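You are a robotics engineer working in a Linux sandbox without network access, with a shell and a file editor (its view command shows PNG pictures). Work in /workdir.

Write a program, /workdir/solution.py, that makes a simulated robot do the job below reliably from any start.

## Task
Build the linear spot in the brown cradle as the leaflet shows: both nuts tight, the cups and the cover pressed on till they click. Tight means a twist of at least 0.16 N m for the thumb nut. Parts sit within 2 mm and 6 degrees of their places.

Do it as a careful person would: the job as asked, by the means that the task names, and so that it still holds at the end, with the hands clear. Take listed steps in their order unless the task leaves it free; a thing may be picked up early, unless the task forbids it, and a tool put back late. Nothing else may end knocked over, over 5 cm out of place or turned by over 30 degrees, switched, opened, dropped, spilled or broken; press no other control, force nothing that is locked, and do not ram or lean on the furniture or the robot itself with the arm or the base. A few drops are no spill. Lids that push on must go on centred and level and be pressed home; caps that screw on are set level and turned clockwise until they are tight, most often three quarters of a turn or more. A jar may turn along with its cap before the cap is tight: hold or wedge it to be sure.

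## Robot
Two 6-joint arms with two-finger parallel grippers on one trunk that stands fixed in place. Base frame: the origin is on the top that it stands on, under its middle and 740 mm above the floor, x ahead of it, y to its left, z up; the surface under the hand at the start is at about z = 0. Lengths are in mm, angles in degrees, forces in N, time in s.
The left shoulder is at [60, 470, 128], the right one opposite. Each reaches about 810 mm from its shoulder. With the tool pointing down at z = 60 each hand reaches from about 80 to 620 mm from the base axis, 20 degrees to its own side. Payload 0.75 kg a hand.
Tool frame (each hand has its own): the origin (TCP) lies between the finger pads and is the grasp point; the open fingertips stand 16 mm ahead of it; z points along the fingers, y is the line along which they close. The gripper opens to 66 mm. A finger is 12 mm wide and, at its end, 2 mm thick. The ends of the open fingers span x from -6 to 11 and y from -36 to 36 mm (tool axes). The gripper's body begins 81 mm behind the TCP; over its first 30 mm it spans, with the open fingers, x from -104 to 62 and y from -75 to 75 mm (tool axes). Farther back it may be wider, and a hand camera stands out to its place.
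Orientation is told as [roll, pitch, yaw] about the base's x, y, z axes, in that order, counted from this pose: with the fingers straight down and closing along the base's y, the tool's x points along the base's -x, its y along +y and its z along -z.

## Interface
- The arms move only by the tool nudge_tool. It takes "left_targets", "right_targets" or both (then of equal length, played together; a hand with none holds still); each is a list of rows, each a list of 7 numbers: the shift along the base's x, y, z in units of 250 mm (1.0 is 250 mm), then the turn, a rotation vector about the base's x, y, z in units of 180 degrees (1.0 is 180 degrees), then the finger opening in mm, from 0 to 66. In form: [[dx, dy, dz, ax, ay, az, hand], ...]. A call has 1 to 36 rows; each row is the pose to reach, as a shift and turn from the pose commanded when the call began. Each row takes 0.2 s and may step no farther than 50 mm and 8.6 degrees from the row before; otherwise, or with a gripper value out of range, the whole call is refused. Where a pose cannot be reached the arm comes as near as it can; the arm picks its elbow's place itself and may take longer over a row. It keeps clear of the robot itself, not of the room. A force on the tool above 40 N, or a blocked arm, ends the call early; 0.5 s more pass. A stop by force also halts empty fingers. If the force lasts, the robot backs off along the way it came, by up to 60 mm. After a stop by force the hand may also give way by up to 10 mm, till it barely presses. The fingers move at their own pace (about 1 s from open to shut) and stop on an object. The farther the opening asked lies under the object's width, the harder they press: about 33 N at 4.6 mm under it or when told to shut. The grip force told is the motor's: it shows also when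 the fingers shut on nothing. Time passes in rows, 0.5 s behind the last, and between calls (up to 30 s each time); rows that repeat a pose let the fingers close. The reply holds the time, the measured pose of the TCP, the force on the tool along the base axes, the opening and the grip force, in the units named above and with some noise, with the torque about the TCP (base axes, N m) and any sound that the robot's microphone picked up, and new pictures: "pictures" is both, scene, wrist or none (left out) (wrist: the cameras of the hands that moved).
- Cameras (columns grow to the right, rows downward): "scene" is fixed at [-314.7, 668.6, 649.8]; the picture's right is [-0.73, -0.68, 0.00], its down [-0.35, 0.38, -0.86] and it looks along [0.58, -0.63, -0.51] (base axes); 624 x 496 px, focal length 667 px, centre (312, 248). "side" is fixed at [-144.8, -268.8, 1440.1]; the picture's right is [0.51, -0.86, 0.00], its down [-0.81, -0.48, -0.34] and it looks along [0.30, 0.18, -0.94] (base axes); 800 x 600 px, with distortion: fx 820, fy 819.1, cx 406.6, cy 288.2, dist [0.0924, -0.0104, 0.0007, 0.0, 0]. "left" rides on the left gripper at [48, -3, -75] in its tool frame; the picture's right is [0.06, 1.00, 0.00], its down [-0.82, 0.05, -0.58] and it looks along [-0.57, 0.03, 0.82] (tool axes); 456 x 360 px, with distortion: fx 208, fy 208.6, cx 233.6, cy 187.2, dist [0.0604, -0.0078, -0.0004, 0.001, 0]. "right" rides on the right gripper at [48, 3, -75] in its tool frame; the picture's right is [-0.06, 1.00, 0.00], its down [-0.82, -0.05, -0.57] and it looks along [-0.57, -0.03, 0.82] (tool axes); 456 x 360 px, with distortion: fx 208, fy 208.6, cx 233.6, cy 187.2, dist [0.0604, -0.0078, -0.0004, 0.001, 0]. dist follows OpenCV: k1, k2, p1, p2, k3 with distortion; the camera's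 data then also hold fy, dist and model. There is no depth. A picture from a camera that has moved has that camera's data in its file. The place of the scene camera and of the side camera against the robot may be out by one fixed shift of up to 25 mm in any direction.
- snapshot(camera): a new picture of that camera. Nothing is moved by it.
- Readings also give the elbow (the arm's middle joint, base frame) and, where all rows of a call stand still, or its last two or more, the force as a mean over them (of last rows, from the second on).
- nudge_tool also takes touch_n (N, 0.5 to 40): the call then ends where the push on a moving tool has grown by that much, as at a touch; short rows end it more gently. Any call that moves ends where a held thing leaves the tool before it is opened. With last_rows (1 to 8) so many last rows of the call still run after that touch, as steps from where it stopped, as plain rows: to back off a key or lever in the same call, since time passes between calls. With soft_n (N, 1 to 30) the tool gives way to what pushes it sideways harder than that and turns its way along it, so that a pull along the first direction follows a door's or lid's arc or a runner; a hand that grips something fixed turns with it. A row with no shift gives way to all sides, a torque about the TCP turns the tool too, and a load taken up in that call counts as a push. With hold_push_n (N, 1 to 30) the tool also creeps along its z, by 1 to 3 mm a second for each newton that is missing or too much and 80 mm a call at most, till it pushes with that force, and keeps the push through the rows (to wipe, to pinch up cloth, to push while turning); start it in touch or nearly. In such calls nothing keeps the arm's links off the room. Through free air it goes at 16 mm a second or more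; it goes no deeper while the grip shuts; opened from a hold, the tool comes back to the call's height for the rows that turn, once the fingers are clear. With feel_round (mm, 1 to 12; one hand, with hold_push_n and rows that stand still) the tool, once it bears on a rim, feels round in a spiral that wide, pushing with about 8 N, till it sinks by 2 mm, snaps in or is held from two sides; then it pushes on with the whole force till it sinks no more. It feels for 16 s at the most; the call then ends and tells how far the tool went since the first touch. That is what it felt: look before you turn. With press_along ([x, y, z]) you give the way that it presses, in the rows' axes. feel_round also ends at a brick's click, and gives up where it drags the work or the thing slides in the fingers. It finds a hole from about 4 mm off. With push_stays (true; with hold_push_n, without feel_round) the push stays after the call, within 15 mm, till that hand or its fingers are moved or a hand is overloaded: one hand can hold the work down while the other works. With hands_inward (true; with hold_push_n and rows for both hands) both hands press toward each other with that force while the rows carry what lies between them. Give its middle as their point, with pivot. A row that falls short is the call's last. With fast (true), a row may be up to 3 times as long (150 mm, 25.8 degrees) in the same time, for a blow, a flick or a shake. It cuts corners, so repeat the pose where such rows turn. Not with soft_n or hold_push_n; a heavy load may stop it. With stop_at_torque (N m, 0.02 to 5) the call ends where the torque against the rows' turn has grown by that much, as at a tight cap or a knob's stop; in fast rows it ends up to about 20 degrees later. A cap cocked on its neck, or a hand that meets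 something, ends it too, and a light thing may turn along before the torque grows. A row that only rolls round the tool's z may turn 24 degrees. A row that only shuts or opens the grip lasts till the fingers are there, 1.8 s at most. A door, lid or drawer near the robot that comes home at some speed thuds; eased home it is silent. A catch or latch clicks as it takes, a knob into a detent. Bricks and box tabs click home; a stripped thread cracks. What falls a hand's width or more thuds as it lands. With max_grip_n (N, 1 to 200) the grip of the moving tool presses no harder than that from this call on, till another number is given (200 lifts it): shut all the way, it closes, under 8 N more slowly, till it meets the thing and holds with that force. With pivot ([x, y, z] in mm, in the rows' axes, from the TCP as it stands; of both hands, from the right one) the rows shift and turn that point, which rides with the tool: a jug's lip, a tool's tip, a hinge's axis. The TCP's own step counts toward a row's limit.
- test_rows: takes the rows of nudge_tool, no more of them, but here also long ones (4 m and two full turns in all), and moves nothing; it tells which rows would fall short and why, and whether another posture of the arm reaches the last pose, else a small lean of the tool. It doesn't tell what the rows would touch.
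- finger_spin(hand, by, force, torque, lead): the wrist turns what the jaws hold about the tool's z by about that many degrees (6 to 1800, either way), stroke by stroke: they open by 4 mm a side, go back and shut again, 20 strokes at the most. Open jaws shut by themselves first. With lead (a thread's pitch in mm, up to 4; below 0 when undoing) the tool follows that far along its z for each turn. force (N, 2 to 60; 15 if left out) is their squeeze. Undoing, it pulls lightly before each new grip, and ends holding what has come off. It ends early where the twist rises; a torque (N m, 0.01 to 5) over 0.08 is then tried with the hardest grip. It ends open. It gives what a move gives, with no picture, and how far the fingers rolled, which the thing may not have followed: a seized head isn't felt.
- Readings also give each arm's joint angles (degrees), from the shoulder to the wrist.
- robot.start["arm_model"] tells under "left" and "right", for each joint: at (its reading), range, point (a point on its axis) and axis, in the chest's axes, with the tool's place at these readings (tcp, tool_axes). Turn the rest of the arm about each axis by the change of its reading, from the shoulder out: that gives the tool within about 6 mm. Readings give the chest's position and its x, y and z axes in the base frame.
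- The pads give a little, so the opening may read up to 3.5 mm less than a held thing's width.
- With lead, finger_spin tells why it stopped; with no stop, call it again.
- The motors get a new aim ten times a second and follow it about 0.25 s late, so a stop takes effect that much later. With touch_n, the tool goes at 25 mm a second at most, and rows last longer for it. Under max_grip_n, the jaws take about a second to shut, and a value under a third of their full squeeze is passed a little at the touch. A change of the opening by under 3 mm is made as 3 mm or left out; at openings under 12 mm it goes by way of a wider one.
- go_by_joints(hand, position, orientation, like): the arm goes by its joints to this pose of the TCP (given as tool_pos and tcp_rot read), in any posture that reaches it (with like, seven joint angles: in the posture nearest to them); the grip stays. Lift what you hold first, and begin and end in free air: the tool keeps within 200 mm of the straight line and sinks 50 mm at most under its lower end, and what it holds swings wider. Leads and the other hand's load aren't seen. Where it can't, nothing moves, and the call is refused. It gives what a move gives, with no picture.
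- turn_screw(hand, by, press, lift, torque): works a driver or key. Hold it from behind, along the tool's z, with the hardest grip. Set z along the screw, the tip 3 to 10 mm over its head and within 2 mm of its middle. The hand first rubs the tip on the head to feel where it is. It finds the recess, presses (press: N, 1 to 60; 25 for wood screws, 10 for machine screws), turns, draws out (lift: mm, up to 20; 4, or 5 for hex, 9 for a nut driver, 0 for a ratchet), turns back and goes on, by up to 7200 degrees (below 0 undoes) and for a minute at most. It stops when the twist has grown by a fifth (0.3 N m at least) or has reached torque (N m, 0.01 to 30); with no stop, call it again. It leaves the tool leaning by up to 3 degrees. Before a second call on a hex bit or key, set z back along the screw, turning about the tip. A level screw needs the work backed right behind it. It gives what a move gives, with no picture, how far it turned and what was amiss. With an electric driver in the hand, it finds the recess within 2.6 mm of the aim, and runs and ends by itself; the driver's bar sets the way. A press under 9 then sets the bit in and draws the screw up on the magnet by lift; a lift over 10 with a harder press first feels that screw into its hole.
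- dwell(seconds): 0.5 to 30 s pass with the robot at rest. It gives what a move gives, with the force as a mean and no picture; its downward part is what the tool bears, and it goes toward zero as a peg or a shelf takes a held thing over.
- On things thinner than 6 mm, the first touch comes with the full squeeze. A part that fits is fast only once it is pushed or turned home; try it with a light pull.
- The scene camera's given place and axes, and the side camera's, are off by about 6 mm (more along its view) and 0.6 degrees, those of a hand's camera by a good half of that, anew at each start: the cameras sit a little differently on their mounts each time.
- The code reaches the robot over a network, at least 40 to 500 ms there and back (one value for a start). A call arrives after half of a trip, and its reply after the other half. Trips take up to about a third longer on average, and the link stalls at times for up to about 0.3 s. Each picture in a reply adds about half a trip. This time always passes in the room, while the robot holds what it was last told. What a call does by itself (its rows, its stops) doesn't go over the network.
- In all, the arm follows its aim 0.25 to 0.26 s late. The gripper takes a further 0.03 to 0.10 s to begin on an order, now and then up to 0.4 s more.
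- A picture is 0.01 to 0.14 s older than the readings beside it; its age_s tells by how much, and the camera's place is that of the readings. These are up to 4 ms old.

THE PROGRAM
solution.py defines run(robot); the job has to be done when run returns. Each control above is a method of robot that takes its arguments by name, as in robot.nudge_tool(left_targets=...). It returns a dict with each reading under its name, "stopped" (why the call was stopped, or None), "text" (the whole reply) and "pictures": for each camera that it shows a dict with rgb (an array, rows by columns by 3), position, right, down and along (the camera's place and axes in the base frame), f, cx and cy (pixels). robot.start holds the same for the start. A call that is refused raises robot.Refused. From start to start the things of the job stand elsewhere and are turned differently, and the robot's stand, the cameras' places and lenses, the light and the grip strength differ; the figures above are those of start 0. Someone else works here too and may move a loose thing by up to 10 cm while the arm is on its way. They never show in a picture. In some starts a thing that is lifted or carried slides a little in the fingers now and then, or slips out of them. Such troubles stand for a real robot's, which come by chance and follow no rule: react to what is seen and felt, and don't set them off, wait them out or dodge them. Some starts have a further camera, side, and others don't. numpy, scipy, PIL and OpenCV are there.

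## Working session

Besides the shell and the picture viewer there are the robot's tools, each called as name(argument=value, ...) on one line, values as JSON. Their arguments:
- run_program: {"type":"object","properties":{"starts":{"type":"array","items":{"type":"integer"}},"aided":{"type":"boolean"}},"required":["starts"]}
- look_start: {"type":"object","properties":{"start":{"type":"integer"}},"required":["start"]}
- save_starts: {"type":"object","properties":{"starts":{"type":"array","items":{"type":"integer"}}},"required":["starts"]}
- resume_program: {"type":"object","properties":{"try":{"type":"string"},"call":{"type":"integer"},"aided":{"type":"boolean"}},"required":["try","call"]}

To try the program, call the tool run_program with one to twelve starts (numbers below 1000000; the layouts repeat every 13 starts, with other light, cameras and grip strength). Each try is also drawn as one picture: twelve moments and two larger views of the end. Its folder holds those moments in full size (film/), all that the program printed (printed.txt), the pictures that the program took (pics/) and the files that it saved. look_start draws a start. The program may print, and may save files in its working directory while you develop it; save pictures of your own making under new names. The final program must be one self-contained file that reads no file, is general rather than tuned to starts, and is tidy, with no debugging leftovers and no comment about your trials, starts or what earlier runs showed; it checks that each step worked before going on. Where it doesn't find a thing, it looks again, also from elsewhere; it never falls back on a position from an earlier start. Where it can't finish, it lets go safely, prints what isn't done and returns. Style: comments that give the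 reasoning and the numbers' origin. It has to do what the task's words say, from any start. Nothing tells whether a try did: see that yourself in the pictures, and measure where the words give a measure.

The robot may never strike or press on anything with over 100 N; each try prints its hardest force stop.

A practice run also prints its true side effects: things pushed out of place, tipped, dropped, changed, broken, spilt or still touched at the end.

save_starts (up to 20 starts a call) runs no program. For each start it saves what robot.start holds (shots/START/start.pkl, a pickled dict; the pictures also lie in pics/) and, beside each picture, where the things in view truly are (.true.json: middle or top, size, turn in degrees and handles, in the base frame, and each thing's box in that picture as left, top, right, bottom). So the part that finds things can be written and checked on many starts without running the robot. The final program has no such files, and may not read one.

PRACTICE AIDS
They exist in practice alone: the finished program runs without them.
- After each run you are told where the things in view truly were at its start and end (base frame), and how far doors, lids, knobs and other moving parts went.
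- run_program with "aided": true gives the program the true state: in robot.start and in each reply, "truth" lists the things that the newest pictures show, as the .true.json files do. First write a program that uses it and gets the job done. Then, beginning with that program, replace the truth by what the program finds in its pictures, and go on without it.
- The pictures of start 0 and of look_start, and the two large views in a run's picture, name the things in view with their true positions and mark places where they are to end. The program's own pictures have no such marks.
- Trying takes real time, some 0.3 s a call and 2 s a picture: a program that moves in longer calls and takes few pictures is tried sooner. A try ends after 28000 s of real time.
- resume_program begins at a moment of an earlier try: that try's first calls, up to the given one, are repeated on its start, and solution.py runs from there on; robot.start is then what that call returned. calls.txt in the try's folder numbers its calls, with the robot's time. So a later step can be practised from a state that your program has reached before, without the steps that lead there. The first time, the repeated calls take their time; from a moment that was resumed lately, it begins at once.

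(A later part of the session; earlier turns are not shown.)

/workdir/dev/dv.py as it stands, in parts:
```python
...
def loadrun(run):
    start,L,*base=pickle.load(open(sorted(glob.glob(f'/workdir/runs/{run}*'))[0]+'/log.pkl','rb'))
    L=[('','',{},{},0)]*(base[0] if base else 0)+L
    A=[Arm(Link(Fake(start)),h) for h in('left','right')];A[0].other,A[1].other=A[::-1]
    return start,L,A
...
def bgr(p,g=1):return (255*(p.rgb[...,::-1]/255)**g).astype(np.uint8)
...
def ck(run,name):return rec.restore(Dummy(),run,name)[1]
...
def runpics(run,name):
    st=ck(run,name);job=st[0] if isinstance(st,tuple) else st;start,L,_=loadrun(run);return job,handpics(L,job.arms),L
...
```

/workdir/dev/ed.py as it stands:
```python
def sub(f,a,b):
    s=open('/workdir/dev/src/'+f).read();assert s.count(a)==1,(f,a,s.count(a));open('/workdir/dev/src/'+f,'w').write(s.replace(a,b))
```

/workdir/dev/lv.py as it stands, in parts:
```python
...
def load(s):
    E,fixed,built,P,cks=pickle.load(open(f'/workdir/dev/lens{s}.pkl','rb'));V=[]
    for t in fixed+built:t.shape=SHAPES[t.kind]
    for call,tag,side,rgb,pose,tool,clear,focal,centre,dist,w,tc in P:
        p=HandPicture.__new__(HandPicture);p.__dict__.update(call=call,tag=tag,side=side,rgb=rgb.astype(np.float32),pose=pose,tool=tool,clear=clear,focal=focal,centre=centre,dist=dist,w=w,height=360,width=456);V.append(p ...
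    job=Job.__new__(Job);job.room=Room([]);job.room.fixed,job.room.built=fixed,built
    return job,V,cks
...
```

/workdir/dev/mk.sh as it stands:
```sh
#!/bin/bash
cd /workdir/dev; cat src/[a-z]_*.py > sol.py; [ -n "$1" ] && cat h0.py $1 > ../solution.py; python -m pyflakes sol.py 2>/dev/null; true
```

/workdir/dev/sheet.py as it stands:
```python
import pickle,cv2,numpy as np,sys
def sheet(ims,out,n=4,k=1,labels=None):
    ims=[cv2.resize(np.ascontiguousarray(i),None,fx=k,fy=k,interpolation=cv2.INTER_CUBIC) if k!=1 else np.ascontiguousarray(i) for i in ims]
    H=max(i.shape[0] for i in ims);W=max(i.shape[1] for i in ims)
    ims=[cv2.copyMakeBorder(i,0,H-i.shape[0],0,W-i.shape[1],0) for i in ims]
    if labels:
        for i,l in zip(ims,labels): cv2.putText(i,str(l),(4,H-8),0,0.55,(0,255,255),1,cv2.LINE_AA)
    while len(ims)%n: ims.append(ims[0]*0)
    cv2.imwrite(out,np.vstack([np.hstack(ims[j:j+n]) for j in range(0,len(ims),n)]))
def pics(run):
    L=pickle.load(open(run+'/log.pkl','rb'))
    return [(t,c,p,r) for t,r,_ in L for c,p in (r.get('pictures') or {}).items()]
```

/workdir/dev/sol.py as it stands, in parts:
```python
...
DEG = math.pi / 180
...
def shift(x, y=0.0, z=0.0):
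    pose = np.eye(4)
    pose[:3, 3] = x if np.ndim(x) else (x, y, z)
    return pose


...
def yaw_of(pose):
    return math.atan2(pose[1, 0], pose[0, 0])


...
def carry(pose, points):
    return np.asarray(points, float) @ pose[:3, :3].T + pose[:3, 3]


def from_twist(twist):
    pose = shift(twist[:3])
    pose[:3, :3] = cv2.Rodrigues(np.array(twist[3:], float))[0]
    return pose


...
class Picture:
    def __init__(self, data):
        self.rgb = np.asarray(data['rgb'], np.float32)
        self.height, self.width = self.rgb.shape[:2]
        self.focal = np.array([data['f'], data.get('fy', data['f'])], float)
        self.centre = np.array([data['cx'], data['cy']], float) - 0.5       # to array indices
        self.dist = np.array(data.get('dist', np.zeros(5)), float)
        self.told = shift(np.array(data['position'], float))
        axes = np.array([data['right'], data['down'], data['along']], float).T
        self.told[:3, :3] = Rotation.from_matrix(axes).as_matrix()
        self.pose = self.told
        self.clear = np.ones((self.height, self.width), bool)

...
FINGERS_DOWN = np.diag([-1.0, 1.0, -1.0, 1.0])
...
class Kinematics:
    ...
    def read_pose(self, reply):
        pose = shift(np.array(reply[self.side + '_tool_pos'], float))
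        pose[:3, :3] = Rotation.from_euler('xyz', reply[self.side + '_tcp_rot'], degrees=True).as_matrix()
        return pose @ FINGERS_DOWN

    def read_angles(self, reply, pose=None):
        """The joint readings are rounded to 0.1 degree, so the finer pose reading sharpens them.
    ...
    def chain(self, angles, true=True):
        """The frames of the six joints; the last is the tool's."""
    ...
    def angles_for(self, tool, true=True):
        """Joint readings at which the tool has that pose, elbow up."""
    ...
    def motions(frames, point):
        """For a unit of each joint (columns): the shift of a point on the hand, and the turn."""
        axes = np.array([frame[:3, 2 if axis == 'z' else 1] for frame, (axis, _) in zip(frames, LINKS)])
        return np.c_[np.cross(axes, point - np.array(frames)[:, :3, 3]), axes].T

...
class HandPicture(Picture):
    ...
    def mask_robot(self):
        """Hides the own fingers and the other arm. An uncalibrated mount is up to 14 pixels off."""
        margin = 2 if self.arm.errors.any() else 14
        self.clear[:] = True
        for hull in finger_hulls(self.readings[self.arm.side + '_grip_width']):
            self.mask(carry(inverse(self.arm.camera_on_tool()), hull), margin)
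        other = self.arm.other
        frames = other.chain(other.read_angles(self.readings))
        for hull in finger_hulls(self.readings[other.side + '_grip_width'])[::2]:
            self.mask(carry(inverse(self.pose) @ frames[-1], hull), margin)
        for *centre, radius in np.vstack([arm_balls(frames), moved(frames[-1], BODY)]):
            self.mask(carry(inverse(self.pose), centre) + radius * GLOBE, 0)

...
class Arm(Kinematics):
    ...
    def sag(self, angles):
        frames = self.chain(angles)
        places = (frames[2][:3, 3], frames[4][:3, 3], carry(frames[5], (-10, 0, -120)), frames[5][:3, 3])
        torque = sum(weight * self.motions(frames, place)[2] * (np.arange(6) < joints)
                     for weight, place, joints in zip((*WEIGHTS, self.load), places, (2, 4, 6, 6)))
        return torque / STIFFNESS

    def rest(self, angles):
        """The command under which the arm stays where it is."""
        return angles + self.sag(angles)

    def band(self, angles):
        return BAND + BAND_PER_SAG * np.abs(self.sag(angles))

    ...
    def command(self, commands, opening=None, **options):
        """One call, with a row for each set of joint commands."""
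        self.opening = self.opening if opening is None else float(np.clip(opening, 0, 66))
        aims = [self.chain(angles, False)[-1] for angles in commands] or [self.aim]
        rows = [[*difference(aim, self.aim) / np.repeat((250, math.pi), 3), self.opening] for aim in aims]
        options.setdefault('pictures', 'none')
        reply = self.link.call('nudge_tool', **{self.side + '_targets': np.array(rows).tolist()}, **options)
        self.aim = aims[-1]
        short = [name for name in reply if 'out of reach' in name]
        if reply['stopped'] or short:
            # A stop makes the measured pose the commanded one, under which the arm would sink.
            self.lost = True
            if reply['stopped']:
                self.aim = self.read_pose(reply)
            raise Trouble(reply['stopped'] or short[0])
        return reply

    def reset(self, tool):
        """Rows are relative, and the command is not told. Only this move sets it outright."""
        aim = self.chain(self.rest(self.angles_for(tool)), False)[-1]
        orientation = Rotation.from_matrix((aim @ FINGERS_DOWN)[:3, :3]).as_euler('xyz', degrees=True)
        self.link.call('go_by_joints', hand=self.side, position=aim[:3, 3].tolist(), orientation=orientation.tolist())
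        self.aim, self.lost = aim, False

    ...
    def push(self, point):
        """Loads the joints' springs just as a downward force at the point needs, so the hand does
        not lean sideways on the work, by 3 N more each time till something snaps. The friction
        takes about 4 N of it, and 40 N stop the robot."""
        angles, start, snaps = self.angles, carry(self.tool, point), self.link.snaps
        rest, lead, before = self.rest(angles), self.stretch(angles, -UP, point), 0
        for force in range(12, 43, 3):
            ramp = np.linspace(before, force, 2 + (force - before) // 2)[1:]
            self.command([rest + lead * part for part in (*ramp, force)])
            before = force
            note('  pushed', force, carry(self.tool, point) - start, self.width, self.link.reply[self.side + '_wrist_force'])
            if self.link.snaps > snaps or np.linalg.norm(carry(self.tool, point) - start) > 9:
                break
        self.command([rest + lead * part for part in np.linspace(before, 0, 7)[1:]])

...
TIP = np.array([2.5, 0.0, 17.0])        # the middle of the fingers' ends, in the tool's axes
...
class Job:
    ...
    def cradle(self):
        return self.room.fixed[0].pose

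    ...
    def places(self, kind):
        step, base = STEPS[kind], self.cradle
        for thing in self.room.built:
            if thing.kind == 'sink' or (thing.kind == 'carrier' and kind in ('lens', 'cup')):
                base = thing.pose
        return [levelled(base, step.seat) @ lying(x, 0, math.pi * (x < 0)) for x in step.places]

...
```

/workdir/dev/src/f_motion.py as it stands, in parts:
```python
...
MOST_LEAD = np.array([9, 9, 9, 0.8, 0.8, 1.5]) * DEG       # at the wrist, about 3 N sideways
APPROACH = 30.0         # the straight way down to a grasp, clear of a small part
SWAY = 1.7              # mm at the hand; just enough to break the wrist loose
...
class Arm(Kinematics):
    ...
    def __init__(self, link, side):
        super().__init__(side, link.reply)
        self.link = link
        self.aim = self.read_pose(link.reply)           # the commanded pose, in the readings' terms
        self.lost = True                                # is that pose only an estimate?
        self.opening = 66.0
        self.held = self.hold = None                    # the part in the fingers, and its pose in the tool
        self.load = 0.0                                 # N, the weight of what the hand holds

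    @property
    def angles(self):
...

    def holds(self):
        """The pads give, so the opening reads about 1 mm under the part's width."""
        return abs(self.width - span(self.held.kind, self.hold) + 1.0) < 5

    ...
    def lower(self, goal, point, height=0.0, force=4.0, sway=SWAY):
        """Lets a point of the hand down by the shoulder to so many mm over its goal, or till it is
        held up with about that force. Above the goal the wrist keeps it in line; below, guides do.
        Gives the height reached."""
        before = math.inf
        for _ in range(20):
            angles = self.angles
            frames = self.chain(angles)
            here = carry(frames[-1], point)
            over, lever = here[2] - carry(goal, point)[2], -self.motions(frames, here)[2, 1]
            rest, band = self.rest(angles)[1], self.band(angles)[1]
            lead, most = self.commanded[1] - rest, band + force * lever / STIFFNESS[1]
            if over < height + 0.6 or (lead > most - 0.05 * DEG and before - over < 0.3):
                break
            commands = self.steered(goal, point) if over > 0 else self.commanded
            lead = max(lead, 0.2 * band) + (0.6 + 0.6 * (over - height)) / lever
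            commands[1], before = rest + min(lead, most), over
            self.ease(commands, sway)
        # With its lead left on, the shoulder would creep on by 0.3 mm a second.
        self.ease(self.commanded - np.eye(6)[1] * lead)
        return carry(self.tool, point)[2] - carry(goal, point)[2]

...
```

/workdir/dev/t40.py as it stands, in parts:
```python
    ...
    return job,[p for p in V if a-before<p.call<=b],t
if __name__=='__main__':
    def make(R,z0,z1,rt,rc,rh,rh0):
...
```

```bash
cd /workdir; echo == 73; grep -B6 "^TROUBLE" runs/055_start73/out.txt | grep -v "aligned\|CHECKP\|real\|^  #\|File\|\^\^" | cut -c1-170 | head -40;  grep "^LENS\|found\|examined\|stock" runs/055_start73/out.txt | cut -c1-200; echo == 75; awk '/seat cup/{n++} n>=5' runs/055_start75/out.txt | grep -v "aligned\|CHECKP\|real\|^  #\|File\|\^\^" | cut -c1-150 | head -60
```

```text
== 73
LENS 597 1690 left True 4.0 [162.42 -40.39  -0.2 ] [382.11 109.81  47.6 ] tilt 3 9.0
  refit lens [-0.27  0.04  0.01  0.01 -0.03 -0.  ] 1.0 27
  refit lens [ 0.16 -0.05  0.04 -0.02  0.01  0.  ] 1.0 29
  at grasp [ 0.11 -1.15 -5.03  0.41  0.03 -0.04]
TROUBLE 612 the fingers did not close on the lens
--
  examined 791 0.91 [162.39 -40.51   0.29] axis [-0.01 -0.    1.  ] was [0. 0. 1.]
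LENS 791 2253 left True 4.0 [162.39 -40.51   0.29] [382.19 109.7   47.6 ] tilt 3 9.0
  refit lens [-0.09 -0.24  0.04 -0.01 -0.03 -0.  ] 1.0 28
  refit lens [-0.1  -0.08  0.01  0.   -0.02 -0.  ] 1.0 28
  at grasp [ 0.68  1.25 -9.95 -0.83 -0.29  0.1 ]
TROUBLE 805 the fingers did not close on the lens
--
  examined 820 0.94 [162.3  -40.31  -0.1 ] axis [-0.  0.  1.] was [-0.01  0.    1.  ]
LENS 820 2350 left True 4.1 [162.3  -40.31  -0.1 ] [382.19 109.7   47.6 ] tilt 3 9.0
  refit lens [ 0.03 -0.04  0.02  0.02 -0.   -0.01] 1.0 27
  refit lens [-0.08 -0.1   0.    0.03 -0.02 -0.  ] 1.0 28
  at grasp [ 0.31  0.33 -2.47 -0.19 -0.17  0.06]
TROUBLE 835 the fingers did not close on the lens
stock [('strip', 0.91, 359, 338, 15), ('bar', 0.97, 249, 315, 0), ('cover', 0.85, 558, -387, 0), ('carrier', 0.99, 492, 255, 0), ('sink', 0.87, 37, 235, 1), ('nut', 0.93, 225, 41, 1), ('nut', 0.91, 30
LENS 597 1690 left True 4.0 [162.42 -40.39  -0.2 ] [382.11 109.81  47.6 ] tilt 3 9.0
LENS 614 1740 left True 4.6 [463.   103.96  -0.06] [382.29  77.81  47.6 ] tilt 3 9.0
LENS 652 1840 right True 5.8 [ 276.49 -114.15   -0.04] [382.59 -18.38  47.6 ] tilt 11 9.0
LENS 695 1962 right True 6.8 [ 391.96 -141.74    0.05] [382.29  13.98  47.6 ] tilt 19 9.0
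LENS 740 2090 left True 12.1 [451.36   1.69  -0.17] [382.95  45.57  47.6 ] tilt 13 9.0
  found 784 1.0 [162.23 -40.58   0.27] [0. 0. 1.] near [162.31 -40.41   0.  ]
  examined 791 0.91 [162.39 -40.51   0.29] axis [-0.01 -0.    1.  ] was [0. 0. 1.]
LENS 791 2253 left True 4.0 [162.39 -40.51   0.29] [382.19 109.7   47.6 ] tilt 3 9.0
  found 814 1.0 [162.39 -40.33  -0.3 ] [-0.01  0.    1.  ] near [162.42 -40.13   0.  ]
  examined 820 0.94 [162.3  -40.31  -0.1 ] axis [-0.  0.  1.] was [-0.01  0.    1.  ]
LENS 820 2350 left True 4.1 [162.3  -40.31  -0.1 ] [382.19 109.7   47.6 ] tilt 3 9.0
  found 844 1.0 [162.06 -40.35  -0.03] [0. 0. 1.] near [162.15 -40.33   0.  ]
  examined 850 0.92 [162.2  -40.34   0.31] axis [-0.01 -0.    1.  ] was [0. 0. 1.]
LENS 850 2452 left True 5.3 [162.2  -40.34   0.31] [382.19 109.7   47.6 ] tilt 5 9.0
== 75
  seat cup 915 [-0.03 -0.39  0.43  0.06 -0.25 -0.01] 1.0 42
  now at [ 0.55 -0.04  0.03  0.03  0.05  0.  ]
  touch left -1.456845054330131 [-0.56  1.21 -1.43 -0.48 -0.05  0.09] 11.4 2.9995630745188033
  seat cup 932 [ 0.31  0.01  0.47 -0.3  -1.17 -0.01] 0.9 51
TROUBLE 932 the cup did not click
  now at [-0.05  0.06  0.01  0.01  0.03 -0.  ]
  touch left -8.163178381718609 [-0.76  0.54 -8.14 -0.88 -0.25  0.04] 11.2 3.0197052054124556
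  seat cup 943 [ 0.18  0.04  0.66 -0.23 -1.07 -0.  ] 0.92 51
TROUBLE 943 the cup did not click
  now at [-0.05  0.11  0.01  0.02  0.03  0.  ]
  touch left 5.274719084485284 [ 0.17 -0.46  5.28  0.62  0.16 -0.06] 10.7 2.998976873406448
  pushed 12 [-0.37 -0.02 -2.26] 9.9 [1.7, -2.7, 5.5]
  pushed 15 [-0.6   0.23 -3.09] 9.6 [0.6, -1.4, 8.1]
  pushed 18 [-0.56  0.26 -3.48] 9.6 [3.7, -5.0, 13.8]
  pushed 21 [-0.76  0.35 -3.58] 9.6 [0.7, -2.1, 14.3]
  pushed 24 [-0.28 -0.39 -3.88] 9.4 [5.3, -5.7, 18.0]
  seat cup 974 [ 0.96 -0.16 -0.25 -0.44 -1.45 -0.01] 0.89 49
  sink at [0.09 0.68 0.1 ]
  now at [-0.28 -0.09 -0.01 -0.03 -0.04 -0.  ]
  touch left 6.741054585378933 [ 0.13 -0.19  6.76 -0.3   0.7  -0.  ] 10.9 3.0116874421161572
  pushed 12 [-0.24  0.15 -0.44] 10.9 [1.1, -2.8, 9.2]
  pushed 15 [-0.35  0.37 -0.93] 10.8 [2.2, -3.8, 12.5]
  pushed 18 [-0.45  0.56 -1.34] 10.7 [4.4, -5.2, 14.5]
  pushed 21 [-0.01 -0.13 -2.03] 10.3 [0.6, -0.5, 15.7]
  seat cup 1001 [ 0.04 -0.03  0.09 -0.4  -1.08  0.01] 0.88 51
  sink at [0.72 0.59 0.02]
  now at [ 1.26 -0.01 -0.    0.02  0.05 -0.  ]
  touch left -6.783932151699261 [-0.8  -0.29 -6.76 -0.3  -0.31  0.09] 10.7 3.0019450196261537
  seat cup 1011 [ 0.19  0.21  1.1   0.38  1.74 -0.02] 0.88 51
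Traceback (most recent call last):
sol.Trouble: the cup did not click

Traceback (most recent call last):
sol.Trouble: the cup did not click

During handling of the above exception, another exception occurred:

Traceback (most recent call last):
<run_path>.drive.<locals>.Enough
```

```bash
cd /workdir/dev; cat > t46.py <<'E'
from dv import *
def replay(run):
    """for each call: arm side, commanded angles after it, read angles, rest"""
    start,L,_=loadrun(run);d=sorted(glob.glob(f'/workdir/runs/{run}*'))[0]
    name=min((int(f.split('_')[-1][:-4]) for f in glob.glob(d+'/ck_[0-9]*.pkl')));job=ck(run,str(name));out=[]
    aim={a.side:None for a in job.arms}
    for i,(tag,n,kw,r,dt) in enumerate(L):
        for a in job.arms:
            s=a.side
            if n=='go_by_joints' and kw['hand']==s:
                P=shift(np.array(kw['position']));P[:3,:3]=Rotation.from_euler('xyz',kw['orientation'],degrees=True).as_matrix();aim[s]=P@FINGERS_DOWN
            elif n=='nudge_tool' and s+'_targets' in kw:
                row=np.array(kw[s+'_targets'][-1]);P=aim[s].copy();P[:3,3]+=row[:3]*250;P[:3,:3]=from_twist(np.r_[0,0,0,row[3:6]*math.pi])[:3,:3]@P[:3,:3];aim[s]=P
                if r['stopped']:aim[s]=a.read_pose(r)
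            else:continue
            q=a.read_angles(r);out.append(dict(n=i+1,tag=tag,arm=a,side=s,cmd=a.angles_for(aim[s],False),q=q,rows=len(kw.get(s+'_targets',[])),F=r[s+'_wrist_force'],tool=a.chain(q)[-1],width=r[s+'_grip_width'],t=r['t']))
    return job,out
if __name__=='__main__':
    job,out=replay(sys.argv[1])
    for lo,hi in zip(sys.argv[2::2],sys.argv[3::2]):
      for o in out:
        if int(lo)<=o['n']<=int(hi):
            a=o['arm'];a.load=0;lead=o['cmd']-a.rest(o['q']);print(o['n'],o['side'][0],o['rows'],carry(o['tool'],TIP).round(1),'lead',(lead/DEG).round(2),'band',(a.band(o['q'])/DEG)[1].round(2),'sag',(a.sag(o['q'])/DEG)[1].round(2),o['F'])
E
python t46.py 055_start73 601 612 795 805 622 628;  python t46.py 055_start65 1272 1280
```

```text
601 l 1 [160.6 -39.1  39.6] lead [ 0.18  0.24 -0.19 -0.04 -0.28 -0.03] band 0.77 sag -1.23 [-0.6, 2.3, -1.5]
602 l 6 [162.4 -37.8  14.6] lead [-0.05  0.27 -0.44 -0.11 -0.16 -0.27] band 0.77 sag -1.23 [-1.9, 4.4, -1.6]
603 l 1 [162.5 -38.   14.9] lead [-0.05  0.26 -0.37 -0.11 -0.2  -0.27] band 0.77 sag -1.23 [-0.2, 2.5, -0.5]
604 l 4 [162.4 -39.   16.1] lead [-0.02  0.23 -0.2  -0.05 -0.21  0.15] band 0.77 sag -1.23 [-0.7, -2.8, -0.2]
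605 l 4 [162.8 -38.8  16.2] lead [-0.03  0.16 -0.27 -0.17 -0.1   0.01] band 0.77 sag -1.23 [0.6, 2.1, -1.0]
606 l 13 [162.5 -41.2  16.6] lead [-0.01  0.2  -0.26 -0.15 -0.07  0.1 ] band 0.77 sag -1.23 [0.2, 0.7, -0.9]
607 l 13 [162.6 -42.5  16.6] lead [-0.03  0.75 -0.17 -0.03  0.02 -0.05] band 0.77 sag -1.24 [-0.6, -0.9, 0.9]
608 l 13 [162.1 -41.6  16. ] lead [-0.01  0.99 -0.25  0.03 -0.07  0.09] band 0.77 sag -1.24 [-0.1, 0.4, 1.0]
609 l 13 [163.7 -42.4  14.6] lead [-0.01  0.77 -0.08 -0.28  0.05  0.04] band 0.77 sag -1.24 [0.7, -0.7, 1.8]
610 l 13 [162.3 -41.6  14.3] lead [-0.02  1.01 -0.14 -0.1  -0.01  0.07] band 0.77 sag -1.24 [0.1, -1.1, 0.4]
611 l 3 [162.3 -41.7  14.3] lead [-0.02  0.03 -0.2  -0.1   0.08  0.06] band 0.77 sag -1.24 [1.4, -4.5, -0.6]
612 l 3 [162.5 -41.7  13.4] lead [-0.02 -0.04 -0.09  0.    0.17 -0.02] band 0.77 sag -1.24 [0.3, -5.1, -0.5]
795 l 1 [160.  -38.8  38. ] lead [ 0.2   0.43 -0.85  0.07  0.39  0.06] band 0.77 sag -1.23 [0.1, 1.3, -0.5]
796 l 6 [160.9 -36.8  16.4] lead [ 0.16  0.79 -1.07 -0.16  0.13 -0.02] band 0.77 sag -1.23 [-1.3, 4.5, -0.5]
797 l 1 [161.  -37.   16.5] lead [ 0.15  0.78 -1.01 -0.17  0.09 -0.02] band 0.77 sag -1.23 [-0.2, 3.1, -1.2]
798 l 4 [162.  -38.1  18. ] lead [-0.07  0.54 -0.69  0.22  0.16  0.04] band 0.77 sag -1.23 [0.6, -1.9, -0.2]
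799 l 4 [163.  -39.4  20. ] lead [-0.07  0.44 -0.41 -0.04  0.19  0.04] band 0.77 sag -1.24 [0.9, -0.2, -0.3]
800 l 13 [162.8 -40.5  20.6] lead [-0.07  0.48 -0.35 -0.05 -0.15 -0.09] band 0.77 sag -1.24 [-0.4, 1.2, -0.4]
801 l 13 [162.  -42.9  20.7] lead [-0.06  0.48 -0.31  0.22  0.05 -0.15] band 0.77 sag -1.24 [0.3, -1.3, -0.2]
802 l 13 [163.  -42.3  19.6] lead [-0.07  0.99 -0.5   0.07  0.23  0.08] band 0.77 sag -1.24 [0.1, 0.4, 0.1]
803 l 13 [162.8 -42.4  19.3] lead [-0.07  0.98 -0.49  0.09  0.24 -0.05] band 0.77 sag -1.24 [0.1, -1.4, 0.5]
804 l 3 [163.3 -42.4  19.3] lead [-0.06 -0.01 -0.48 -0.07  0.24 -0.07] band 0.77 sag -1.24 [0.6, -2.5, -0.9]
805 l 3 [163.2 -41.4  18.4] lead [-0.01  0.03 -0.25  0.01  0.08 -0.01] band 0.77 sag -1.24 [0.8, -0.3, -0.9]
622 l 13 [464.6 103.8  19.9] lead [-0.12  0.19 -0.11 -0.05 -0.28 -0.15] band 0.79 sag -1.3 [0.8, -0.2, -0.7]
623 l 13 [464.8 102.9  20.2] lead [-0.12  0.23 -0.12 -0.04 -0.25 -0.19] band 0.79 sag -1.3 [-0.8, 0.0, -0.3]
624 l 13 [465.4 102.8  17.4] lead [-0.13  0.8  -0.23 -0.12  0.09 -0.12] band 0.79 sag -1.3 [-1.3, 1.2, 0.0]
625 l 13 [464.7 103.5  16.6] lead [-0.12  1.01 -0.31 -0.21  0.07 -0.07] band 0.79 sag -1.3 [-2.3, 2.5, 1.0]
626 l 13 [463.3 103.3  15.8] lead [-0.09  0.86 -0.16 -0.1  -0.33 -0.18] band 0.79 sag -1.3 [-5.7, 3.7, 0.1]
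627 l 13 [464.8 102.7  14.9] lead [-0.1   0.93 -0.12 -0.11 -0.06 -0.01] band 0.79 sag -1.3 [1.7, -1.4, 0.9]
628 l 13 [464.8 103.2  13.3] lead [-0.1   0.92 -0.19 -0.2   0.13 -0.13] band 0.79 sag -1.3 [0.1, 1.5, 0.2]
1272 l 4 [328.5   5.   86.4] lead [ 0.    0.57 -0.58 -0.02  0.05  0.07] band 0.78 sag -1.25 [-1.1, 3.4, -1.3]
1273 l 13 [329.4   3.4  85.8] lead [ 0.04  0.55 -0.68 -0.09  0.21  0.32] band 0.78 sag -1.25 [-0.7, 3.1, -0.6]
1274 l 13 [330.3   2.2  85.7] lead [ 0.06  0.54 -0.68 -0.18  0.46  0.3 ] band 0.78 sag -1.26 [-0.2, 0.0, -0.4]
1275 l 13 [329.1   3.2  85.7] lead [ 0.05  0.53 -0.68 -0.03  0.2   0.3 ] band 0.78 sag -1.26 [-1.7, 0.9, 0.4]
1276 l 13 [330.1   2.6  84.9] lead [ 0.07  0.53 -0.83 -0.17  0.52  0.29] band 0.78 sag -1.26 [-0.3, -0.9, -0.7]
1277 l 13 [329.7   2.2  84.7] lead [ 0.08  1.14 -0.85 -0.07  0.65  0.33] band 0.78 sag -1.26 [-1.3, 3.6, 0.6]
1278 l 3 [329.6   2.5  84.8] lead [ 0.07 -0.01 -0.8  -0.06  0.49  0.32] band 0.78 sag -1.26 [0.2, 0.6, -0.8]
1279 l 1 [329.6   2.5  85. ] lead [ 0.06 -0.02 -0.77 -0.03  0.47  0.32] band 0.78 sag -1.26 [-0.3, -0.6, -0.8]
1280 l 7 [328.6   4.4 114.4] lead [ 0.    0.8  -1.54 -0.05  0.91  0.27] band 0.77 sag -1.25 [2.2, -3.1, -0.1]
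```

```bash
cd /workdir/dev; cat > t47.py <<'E'
from t46 import *
rows=[]
for d in sorted(glob.glob('/workdir/runs/055_start*')):
    run=d.split('/')[-1];job,out=replay(run);last={}
    for o in out:
        a=o['arm'];a.load=0;p=last.get(o['side']);last[o['side']]=o
        o['lead']=(o['cmd']-a.rest(o['q']))[1];o['band']=a.band(o['q'])[1]
        if p is None or o['rows']!=13:continue
        dc=(o['cmd']-p['cmd'])[1]/DEG;dq=(o['q']-p['q'])[1]/DEG
        fr=a.chain(o['q']);tip=carry(fr[-1],TIP);lever=-a.motions(fr,tip)[2,1]
        if o['lead']>0.3*DEG and (dc>0.02 or o['lead']>o['band']):
            rows.append((int(run[9:]),o['side'],o['n'],o['tag'],o['width'],tip[2],math.hypot(*(tip[:2]-job.cradle[:2,3])),o['lead']/DEG,o['band']/DEG,dq,dc,o['F'][2],lever))
pickle.dump(rows,open('stall.pkl','wb'))
E
python t47.py; cat > t48.py <<'E'
import pickle,numpy as np,itertools
R=pickle.load(open('stall.pkl','rb'))
# free air: empty hand descending to a lens or cup on the table (tips end >=7 mm over the table)
for k,g in itertools.groupby(sorted(R,key=lambda r:r[:3]),key=lambda r:r[:2]):
    g=list(g);free=[r for r in g if r[3] in('lens','cup','clip','cover','sink') and r[4]>35 and r[5]<40 and (r[3] not in('sink','cover') or r[4]>50)]
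    mv=[r for r in free if r[9]>.1];st=[r for r in free if r[9]<.03]
    if not mv:continue
    f=lambda a:'%5.2f'%a
    print(k,'moved n=%d lead-band med'%len(mv),f(np.median([r[7]-r[8] for r in mv])),'max',f(max(r[7]-r[8] for r in mv)),'| stalled n=%d'%len(st),'max lead-band',f(max([r[7]-r[8] for r in st],default=-9)),'| Fz free mean',f(np.mean([r[11] for r in free])),'sd',f(np.std([r[11] for r in free])),'max',f(max(r[11] for r in free)))
print('contact (held long part at its seat)')
for k,g in itertools.groupby(sorted(R,key=lambda r:r[:3]),key=lambda r:r[:2]):
    g=[r for r in g if r[3] in('carrier','strip','cover') and r[4]<45 and r[6]<60 and r[9]<.03 and r[5]<(50 if r[3]!='cover' else 60) and r[7]>r[8]+.3]
    if g:print(k,[(r[3][:3],round((r[7]-r[8])*np.pi/180*250000/r[12],1),r[11]) for r in g][:8])
E
python t48.py
```

```text
(65, 'left') moved n=11 lead-band med -0.03 max  0.14 | stalled n=2 max lead-band -0.10 | Fz free mean  0.59 sd  0.54 max  1.60
(65, 'right') moved n=15 lead-band med -0.25 max -0.02 | stalled n=2 max lead-band -0.15 | Fz free mean  0.69 sd  0.38 max  1.40
(66, 'left') moved n=12 lead-band med -0.24 max -0.18 | stalled n=0 max lead-band -9.00 | Fz free mean  0.48 sd  0.31 max  1.00
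(66, 'right') moved n=20 lead-band med -0.20 max -0.11 | stalled n=2 max lead-band -0.18 | Fz free mean  0.62 sd  0.50 max  1.80
(67, 'left') moved n=6 lead-band med -0.28 max -0.22 | stalled n=1 max lead-band -0.19 | Fz free mean  0.79 sd  0.40 max  1.20
(67, 'right') moved n=12 lead-band med -0.28 max -0.19 | stalled n=1 max lead-band -0.46 | Fz free mean  0.76 sd  0.57 max  1.80
(68, 'left') moved n=8 lead-band med -0.21 max -0.04 | stalled n=1 max lead-band -0.24 | Fz free mean  0.27 sd  0.65 max  1.60
(68, 'right') moved n=13 lead-band med -0.24 max -0.18 | stalled n=3 max lead-band -0.07 | Fz free mean  0.70 sd  0.61 max  2.00
(69, 'left') moved n=9 lead-band med -0.21 max  0.05 | stalled n=1 max lead-band -0.24 | Fz free mean  0.22 sd  0.46 max  1.00
(69, 'right') moved n=20 lead-band med -0.23 max -0.18 | stalled n=1 max lead-band -0.26 | Fz free mean  0.47 sd  0.55 max  1.30
(70, 'left') moved n=7 lead-band med -0.26 max -0.16 | stalled n=2 max lead-band -0.21 | Fz free mean  0.77 sd  0.52 max  2.10
(70, 'right') moved n=18 lead-band med -0.19 max -0.03 | stalled n=3 max lead-band -0.22 | Fz free mean  0.61 sd  0.51 max  1.40
(71, 'left') moved n=2 lead-band med -0.34 max -0.26 | stalled n=0 max lead-band -9.00 | Fz free mean  0.95 sd  0.05 max  1.00
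(71, 'right') moved n=37 lead-band med -0.10 max  0.04 | stalled n=4 max lead-band  0.01 | Fz free mean  0.61 sd  0.52 max  1.70
(72, 'left') moved n=14 lead-band med -0.23 max -0.18 | stalled n=0 max lead-band -9.00 | Fz free mean  0.74 sd  0.50 max  1.80
(72, 'right') moved n=9 lead-band med -0.29 max -0.13 | stalled n=1 max lead-band -0.32 | Fz free mean  1.05 sd  0.39 max  1.60
(73, 'left') moved n=12 lead-band med  0.09 max  0.17 | stalled n=6 max lead-band  0.24 | Fz free mean  0.42 sd  0.54 max  1.80
(73, 'right') moved n=4 lead-band med -0.11 max -0.01 | stalled n=1 max lead-band -0.19 | Fz free mean  1.15 sd  0.40 max  1.80
(75, 'left') moved n=8 lead-band med  0.03 max  0.17 | stalled n=5 max lead-band  0.26 | Fz free mean  0.53 sd  0.61 max  1.40
(75, 'right') moved n=9 lead-band med -0.28 max -0.17 | stalled n=1 max lead-band -0.28 | Fz free mean  0.80 sd  0.59 max  1.80
(76, 'left') moved n=10 lead-band med -0.18 max -0.03 | stalled n=1 max lead-band -0.18 | Fz free mean  0.54 sd  0.48 max  1.70
(76, 'right') moved n=13 lead-band med -0.21 max -0.11 | stalled n=2 max lead-band -0.03 | Fz free mean  0.68 sd  0.64 max  1.80
(77, 'left') moved n=20 lead-band med -0.06 max  0.16 | stalled n=2 max lead-band -0.13 | Fz free mean  0.49 sd  0.50 max  1.40
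(77, 'right') moved n=15 lead-band med -0.21 max -0.07 | stalled n=3 max lead-band -0.14 | Fz free mean  0.68 sd  0.38 max  1.50
contact (held long part at its seat)
(65, 'left') [('str', np.float64(3.9), 7.1), ('car', np.float64(3.3), 4.5), ('car', np.float64(3.7), 4.2)]
(66, 'left') [('str', np.float64(3.9), 9.3), ('car', np.float64(3.5), 7.3)]
(67, 'left') [('str', np.float64(2.3), 7.4), ('str', np.float64(3.8), 7.0)]
(67, 'right') [('car', np.float64(3.9), 8.0)]
(68, 'left') [('str', np.float64(4.3), 10.0), ('car', np.float64(3.8), 7.2)]
(69, 'left') [('str', np.float64(3.7), 7.5)]
(69, 'right') [('cov', np.float64(3.1), 6.3), ('cov', np.float64(4.0), 6.4)]
(70, 'left') [('str', np.float64(2.3), 4.2), ('str', np.float64(4.7), 8.4), ('car', np.float64(3.0), 8.3), ('car', np.float64(4.2), 8.8)]
(70, 'right') [('cov', np.float64(2.6), 7.1), ('cov', np.float64(3.7), 9.4)]
(71, 'left') [('str', np.float64(3.0), 9.0), ('str', np.float64(4.1), 10.3), ('car', np.float64(2.4), 7.6), ('car', np.float64(3.5), 6.5)]
(72, 'left') [('str', np.float64(3.4), 9.7), ('str', np.float64(4.1), 8.3)]
(73, 'left') [('str', np.float64(3.7), 8.6), ('car', np.float64(3.0), 7.7), ('car', np.float64(4.5), 8.1)]
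(75, 'left') [('str', np.float64(4.1), 6.8), ('car', np.float64(3.5), 6.1)]
(76, 'left') [('str', np.float64(3.9), 9.3), ('car', np.float64(2.8), 7.4), ('car', np.float64(4.2), 8.6)]
(76, 'right') [('cov', np.float64(4.7), 8.8)]
(77, 'left') [('str', np.float64(2.8), 8.3), ('str', np.float64(5.1), 9.6), ('car', np.float64(3.5), 8.7)]
```

```bash
cd /workdir/dev; cat > /tmp/e.py <<'E'
from ed import sub
sub('f_motion.py',"""        self.load = 0.0                                 # N, the weight of what the hand holds
""","""        self.load = 0.0                                 # N, the weight of what the hand holds
        self.drag = 0.0                                 # by which this shoulder's dead band is wider
""")
sub('f_motion.py',"""    def holds(self):
""",'''    def is_held_up(self):
        """In free air the upward force reads 2 N at most, but for the load's weight."""
        return self.link.reply[self.side + '_wrist_force'][2] + self.load > 2.5

    def holds(self):
''')
sub('f_motion.py',"""            rest, band = self.rest(angles)[1], self.band(angles)[1]
""","""            rest, band = self.rest(angles)[1], self.band(angles)[1] + self.drag
""")
sub('f_motion.py',"""            if over < height + 0.6 or (lead > most - 0.05 * DEG and before - over < 0.3):
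                break
""","""            stalled = lead > most - 0.05 * DEG and before - over < 0.3
            if over < height + 0.6 or (stalled and (self.is_held_up() or self.drag >= MOST_DRAG)):
                break
            if stalled:
                self.drag, most = self.drag + MOST_DRAG / 5, most + MOST_DRAG / 5
""")
sub('f_motion.py',"APPROACH = 30.0 ","MOST_DRAG = 0.75 * DEG  # about 6 N at the hand; the shoulder's friction differs by half of that\nAPPROACH = 30.0 ")
E
PYTHONPATH=.:$PYTHONPATH python /tmp/e.py; sed -i 's/    if hasattr(state,"room") and not hasattr(state.room,"set_on").*/&\n    for a in getattr(state,"arms",[]): a.__dict__.setdefault("drag",0.0)/' rec.py; cd ..; awk '/^COVER/{f=1} f' runs/055_start77/out.txt | grep -v "aligned\|real\|^  #\|File\|\^\^\|in hand\|refit" | cut -c1-150 | head -24; grep "seat cup\|seat clip\|sink at" runs/055_start77/out.txt | tail -14; ls runs/055_start77; cat dev/t32.py
```

```text
COVER 1156 3098 right True 2.4 [ 531.14 -223.16    0.2 ] [386.38  45.62  36.3 ] tilt 29 9.0
  at grasp [ 1.1  -0.48  0.48  0.55  0.61 -0.33]
  measured [ 0.2  -0.1  -0.14 -0.14 -0.05  0.06] 0.97 off [ 1.79 -0.2   5.76 -0.4  -0.24  0.22]
  settled 1180 [ 0.36 -0.6   0.15]
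  measured [-0.13  0.02  0.05 -0.03  0.02  0.02] 0.97 off [ 0.99 -0.19  6.04 -0.24 -0.04 -0.14]
  settled 1184 [0.15 0.05 0.03]
  lowered to 63.0 1188 [-0.47  0.37 -5.41  0.36  0.9  -0.03] [-1.0, 0.8, -1.0]
  measured [ 0.26 -0.12 -0.07 -0.1  -0.04 -0.05] 0.97 off [ 1.27 -0.05  4.41  0.15 -0.08 -0.15]
  settled 1192 [ 0.48 -0.24 -0.2 ]
  measured [-0.08  0.08 -0.03  0.04  0.03  0.04] 0.96 off [ 0.73  0.04  4.84 -0.05  0.1   0.25]
  settled 1198 [-0.28 -0.33 -0.01]
  lowered to 49.0 1202 [-0.21  1.08 -4.92  0.64  0.79 -0.01] [2.4, 1.6, -0.9]
  measured [-0.04 -0.08  0.08 -0.04  0.03 -0.05] 0.98 off [ 0.19 -0.8   4.44 -0.02  0.18 -0.35]
  settled 1206 [0.3  0.11 0.06]
  measured [-0.08  0.03  0.02 -0.    0.01  0.02] 0.98 off [ 0.37 -0.22  4.99  0.03  0.07 -0.05]
  settled 1208 [0.35 0.18 0.05]
  lowered to 36.0 1213 [ 0.31 -1.4   1.24  0.32  0.03 -0.09] [3.0, 2.6, 4.4]
  seat cover 1220 [ 0.18 -0.09  3.51 -0.36 -1.21 -0.3 ] 0.95 458
  seat cover 1223 [ 0.08  0.57  3.24 -0.05 -1.23 -0.32] 0.98 246
  seat cover 1226 [-0.    0.18  3.34 -0.26 -1.29 -0.5 ] 0.99 285
TROUBLE 1226 the cover is not seated
CHECKPOINT 1226 1226
COVER 1226 3283 left True 0.7 [386.2   45.62  39.64] [386.38  45.62  36.3 ] tilt 13 9.0
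  at grasp [ 0.04 -0.02 -0.79 -0.15  0.18  0.05]
  seat cup 929 [-0.23 -1.    0.57  0.18  0.53  0.01] 0.91 53
  sink at [ 0.72 -1.65  0.02]
  seat cup 961 [ 0.89 -0.23  0.09 -0.14 -1.12 -0.  ] 0.85 49
  sink at [ 0.33 -0.37  0.12]
  seat cup 985 [-0.06 -0.54  0.07 -0.25 -0.76  0.  ] 0.91 50
  sink at [ 0.95 -0.28  0.03]
  seat cup 1011 [0.69 0.52 0.48 0.2  0.78 0.  ] 0.93 52
  sink at [ 0.31 -0.34  0.01]
  seat cup 1038 [ 0.55  0.17  0.51  0.24  1.32 -0.  ] 0.89 50
  sink at [ 0.35 -0.2   0.05]
  seat clip 1077 [ 0.23  0.15 -0.21 -0.24  1.16  0.25] 1.0 49
  sink at [ 1.51 -0.43 -0.04]
  seat clip 1156 [-0.13  0.83  0.33 -0.02  0.91  0.56] 1.0 53
  sink at [-0.04 -1.05 -0.2 ]
__pycache__
calls.txt
ck_1011.pkl
ck_1038.pkl
ck_1077.pkl
ck_1108.pkl
ck_1156.pkl
ck_1226.pkl
ck_1299.pkl
ck_1379.pkl
ck_149.pkl
ck_201.pkl
ck_246.pkl
ck_294.pkl
ck_416.pkl
ck_551.pkl
ck_584.pkl
ck_618.pkl
ck_653.pkl
ck_685.pkl
ck_718.pkl
ck_751.pkl
ck_788.pkl
ck_824.pkl
ck_863.pkl
ck_899.pkl
ck_929.pkl
ck_961.pkl
ck_98.pkl
ck_985.pkl
film
film.png
log.pkl
out.txt
pics
printed.txt
sol.py
solution.py
from dv import *
run,name,a,b=sys.argv[1],sys.argv[2],int(sys.argv[3]),int(sys.argv[4]);cols=int(sys.argv[5]) if len(sys.argv)>5 else 3
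job=ck(run,name);start,L,_=loadrun(run);ims=[]
for i in range(a-1,min(b,len(L))):
    r=L[i][3]
    for arm in job.arms:
        if arm.side in (r.get('pictures') or {}):
            im=np.ascontiguousarray(bgr(HandPicture(arm,r),.75));cv2.putText(im,'%d %s'%(i+1,arm.side),(3,14),0,.5,(0,255,255));ims.append(im)
while len(ims)%cols:ims.append(ims[0]*0)
cv2.imwrite('v/a.png',np.vstack([np.hstack(ims[i:i+cols]) for i in range(0,len(ims),cols)]));print(len(ims))
```

View /workdir/runs/055_start77/film.png

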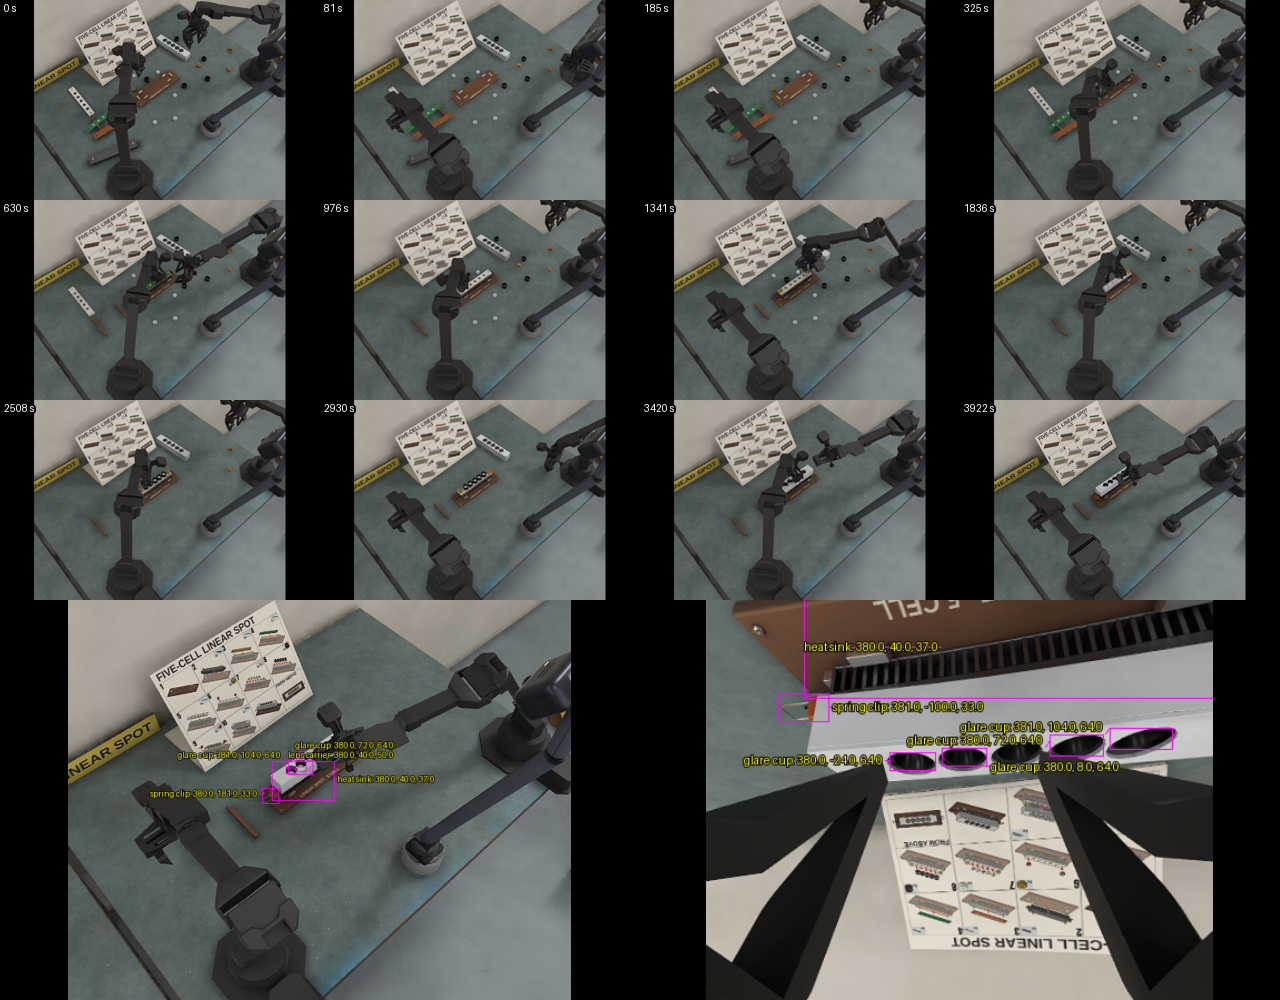

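```bash
cd /workdir/dev; cat > t49.py <<'E'
from dv import *
run,name=sys.argv[1:3];calls=list(map(int,sys.argv[3:]))
job,V,L=runpics(run,name);G=job.places('cover')[0];print(G[:3,3],yaw_of(G)/DEG);ims=[]
for p in V:
    if p.call in calls:
        im=cv2.resize(bgr(p,.7),None,fx=1.45,fy=1.45,interpolation=cv2.INTER_CUBIC)[::-1,::-1].copy();cv2.putText(im,'%d %s'%(p.call,p.arm.side),(3,14),0,.5,(0,255,255));ims.append(im)
while len(ims)%2:ims.append(ims[0]*0)
cv2.imwrite('v/a.png',np.vstack([np.hstack(ims[i:i+2]) for i in range(0,len(ims),2)]));print([p.call for p in V if p.call>calls[0]-60][:50])
E
python t49.py 055_start77 1226 1219 1220 1223 1226
```

```text
[386.38  45.62  36.3 ] 90.40952147145708
[1162, 1170, 1172, 1174, 1177, 1178, 1181, 1182, 1190, 1191, 1193, 1194, 1204, 1205, 1207, 1208, 1219, 1220, 1223, 1226, 1228, 1231, 1240, 1242, 1244, 1247, 1248, 1251, 1252, 1260, 1261, 1262, 1263, 1271, 1272, 1273, 1274, 1292, 1293, 1296, 1299, 1302, 1305, 1316, 1318, 1320, 1323, 1324, 1326, 1327]
```

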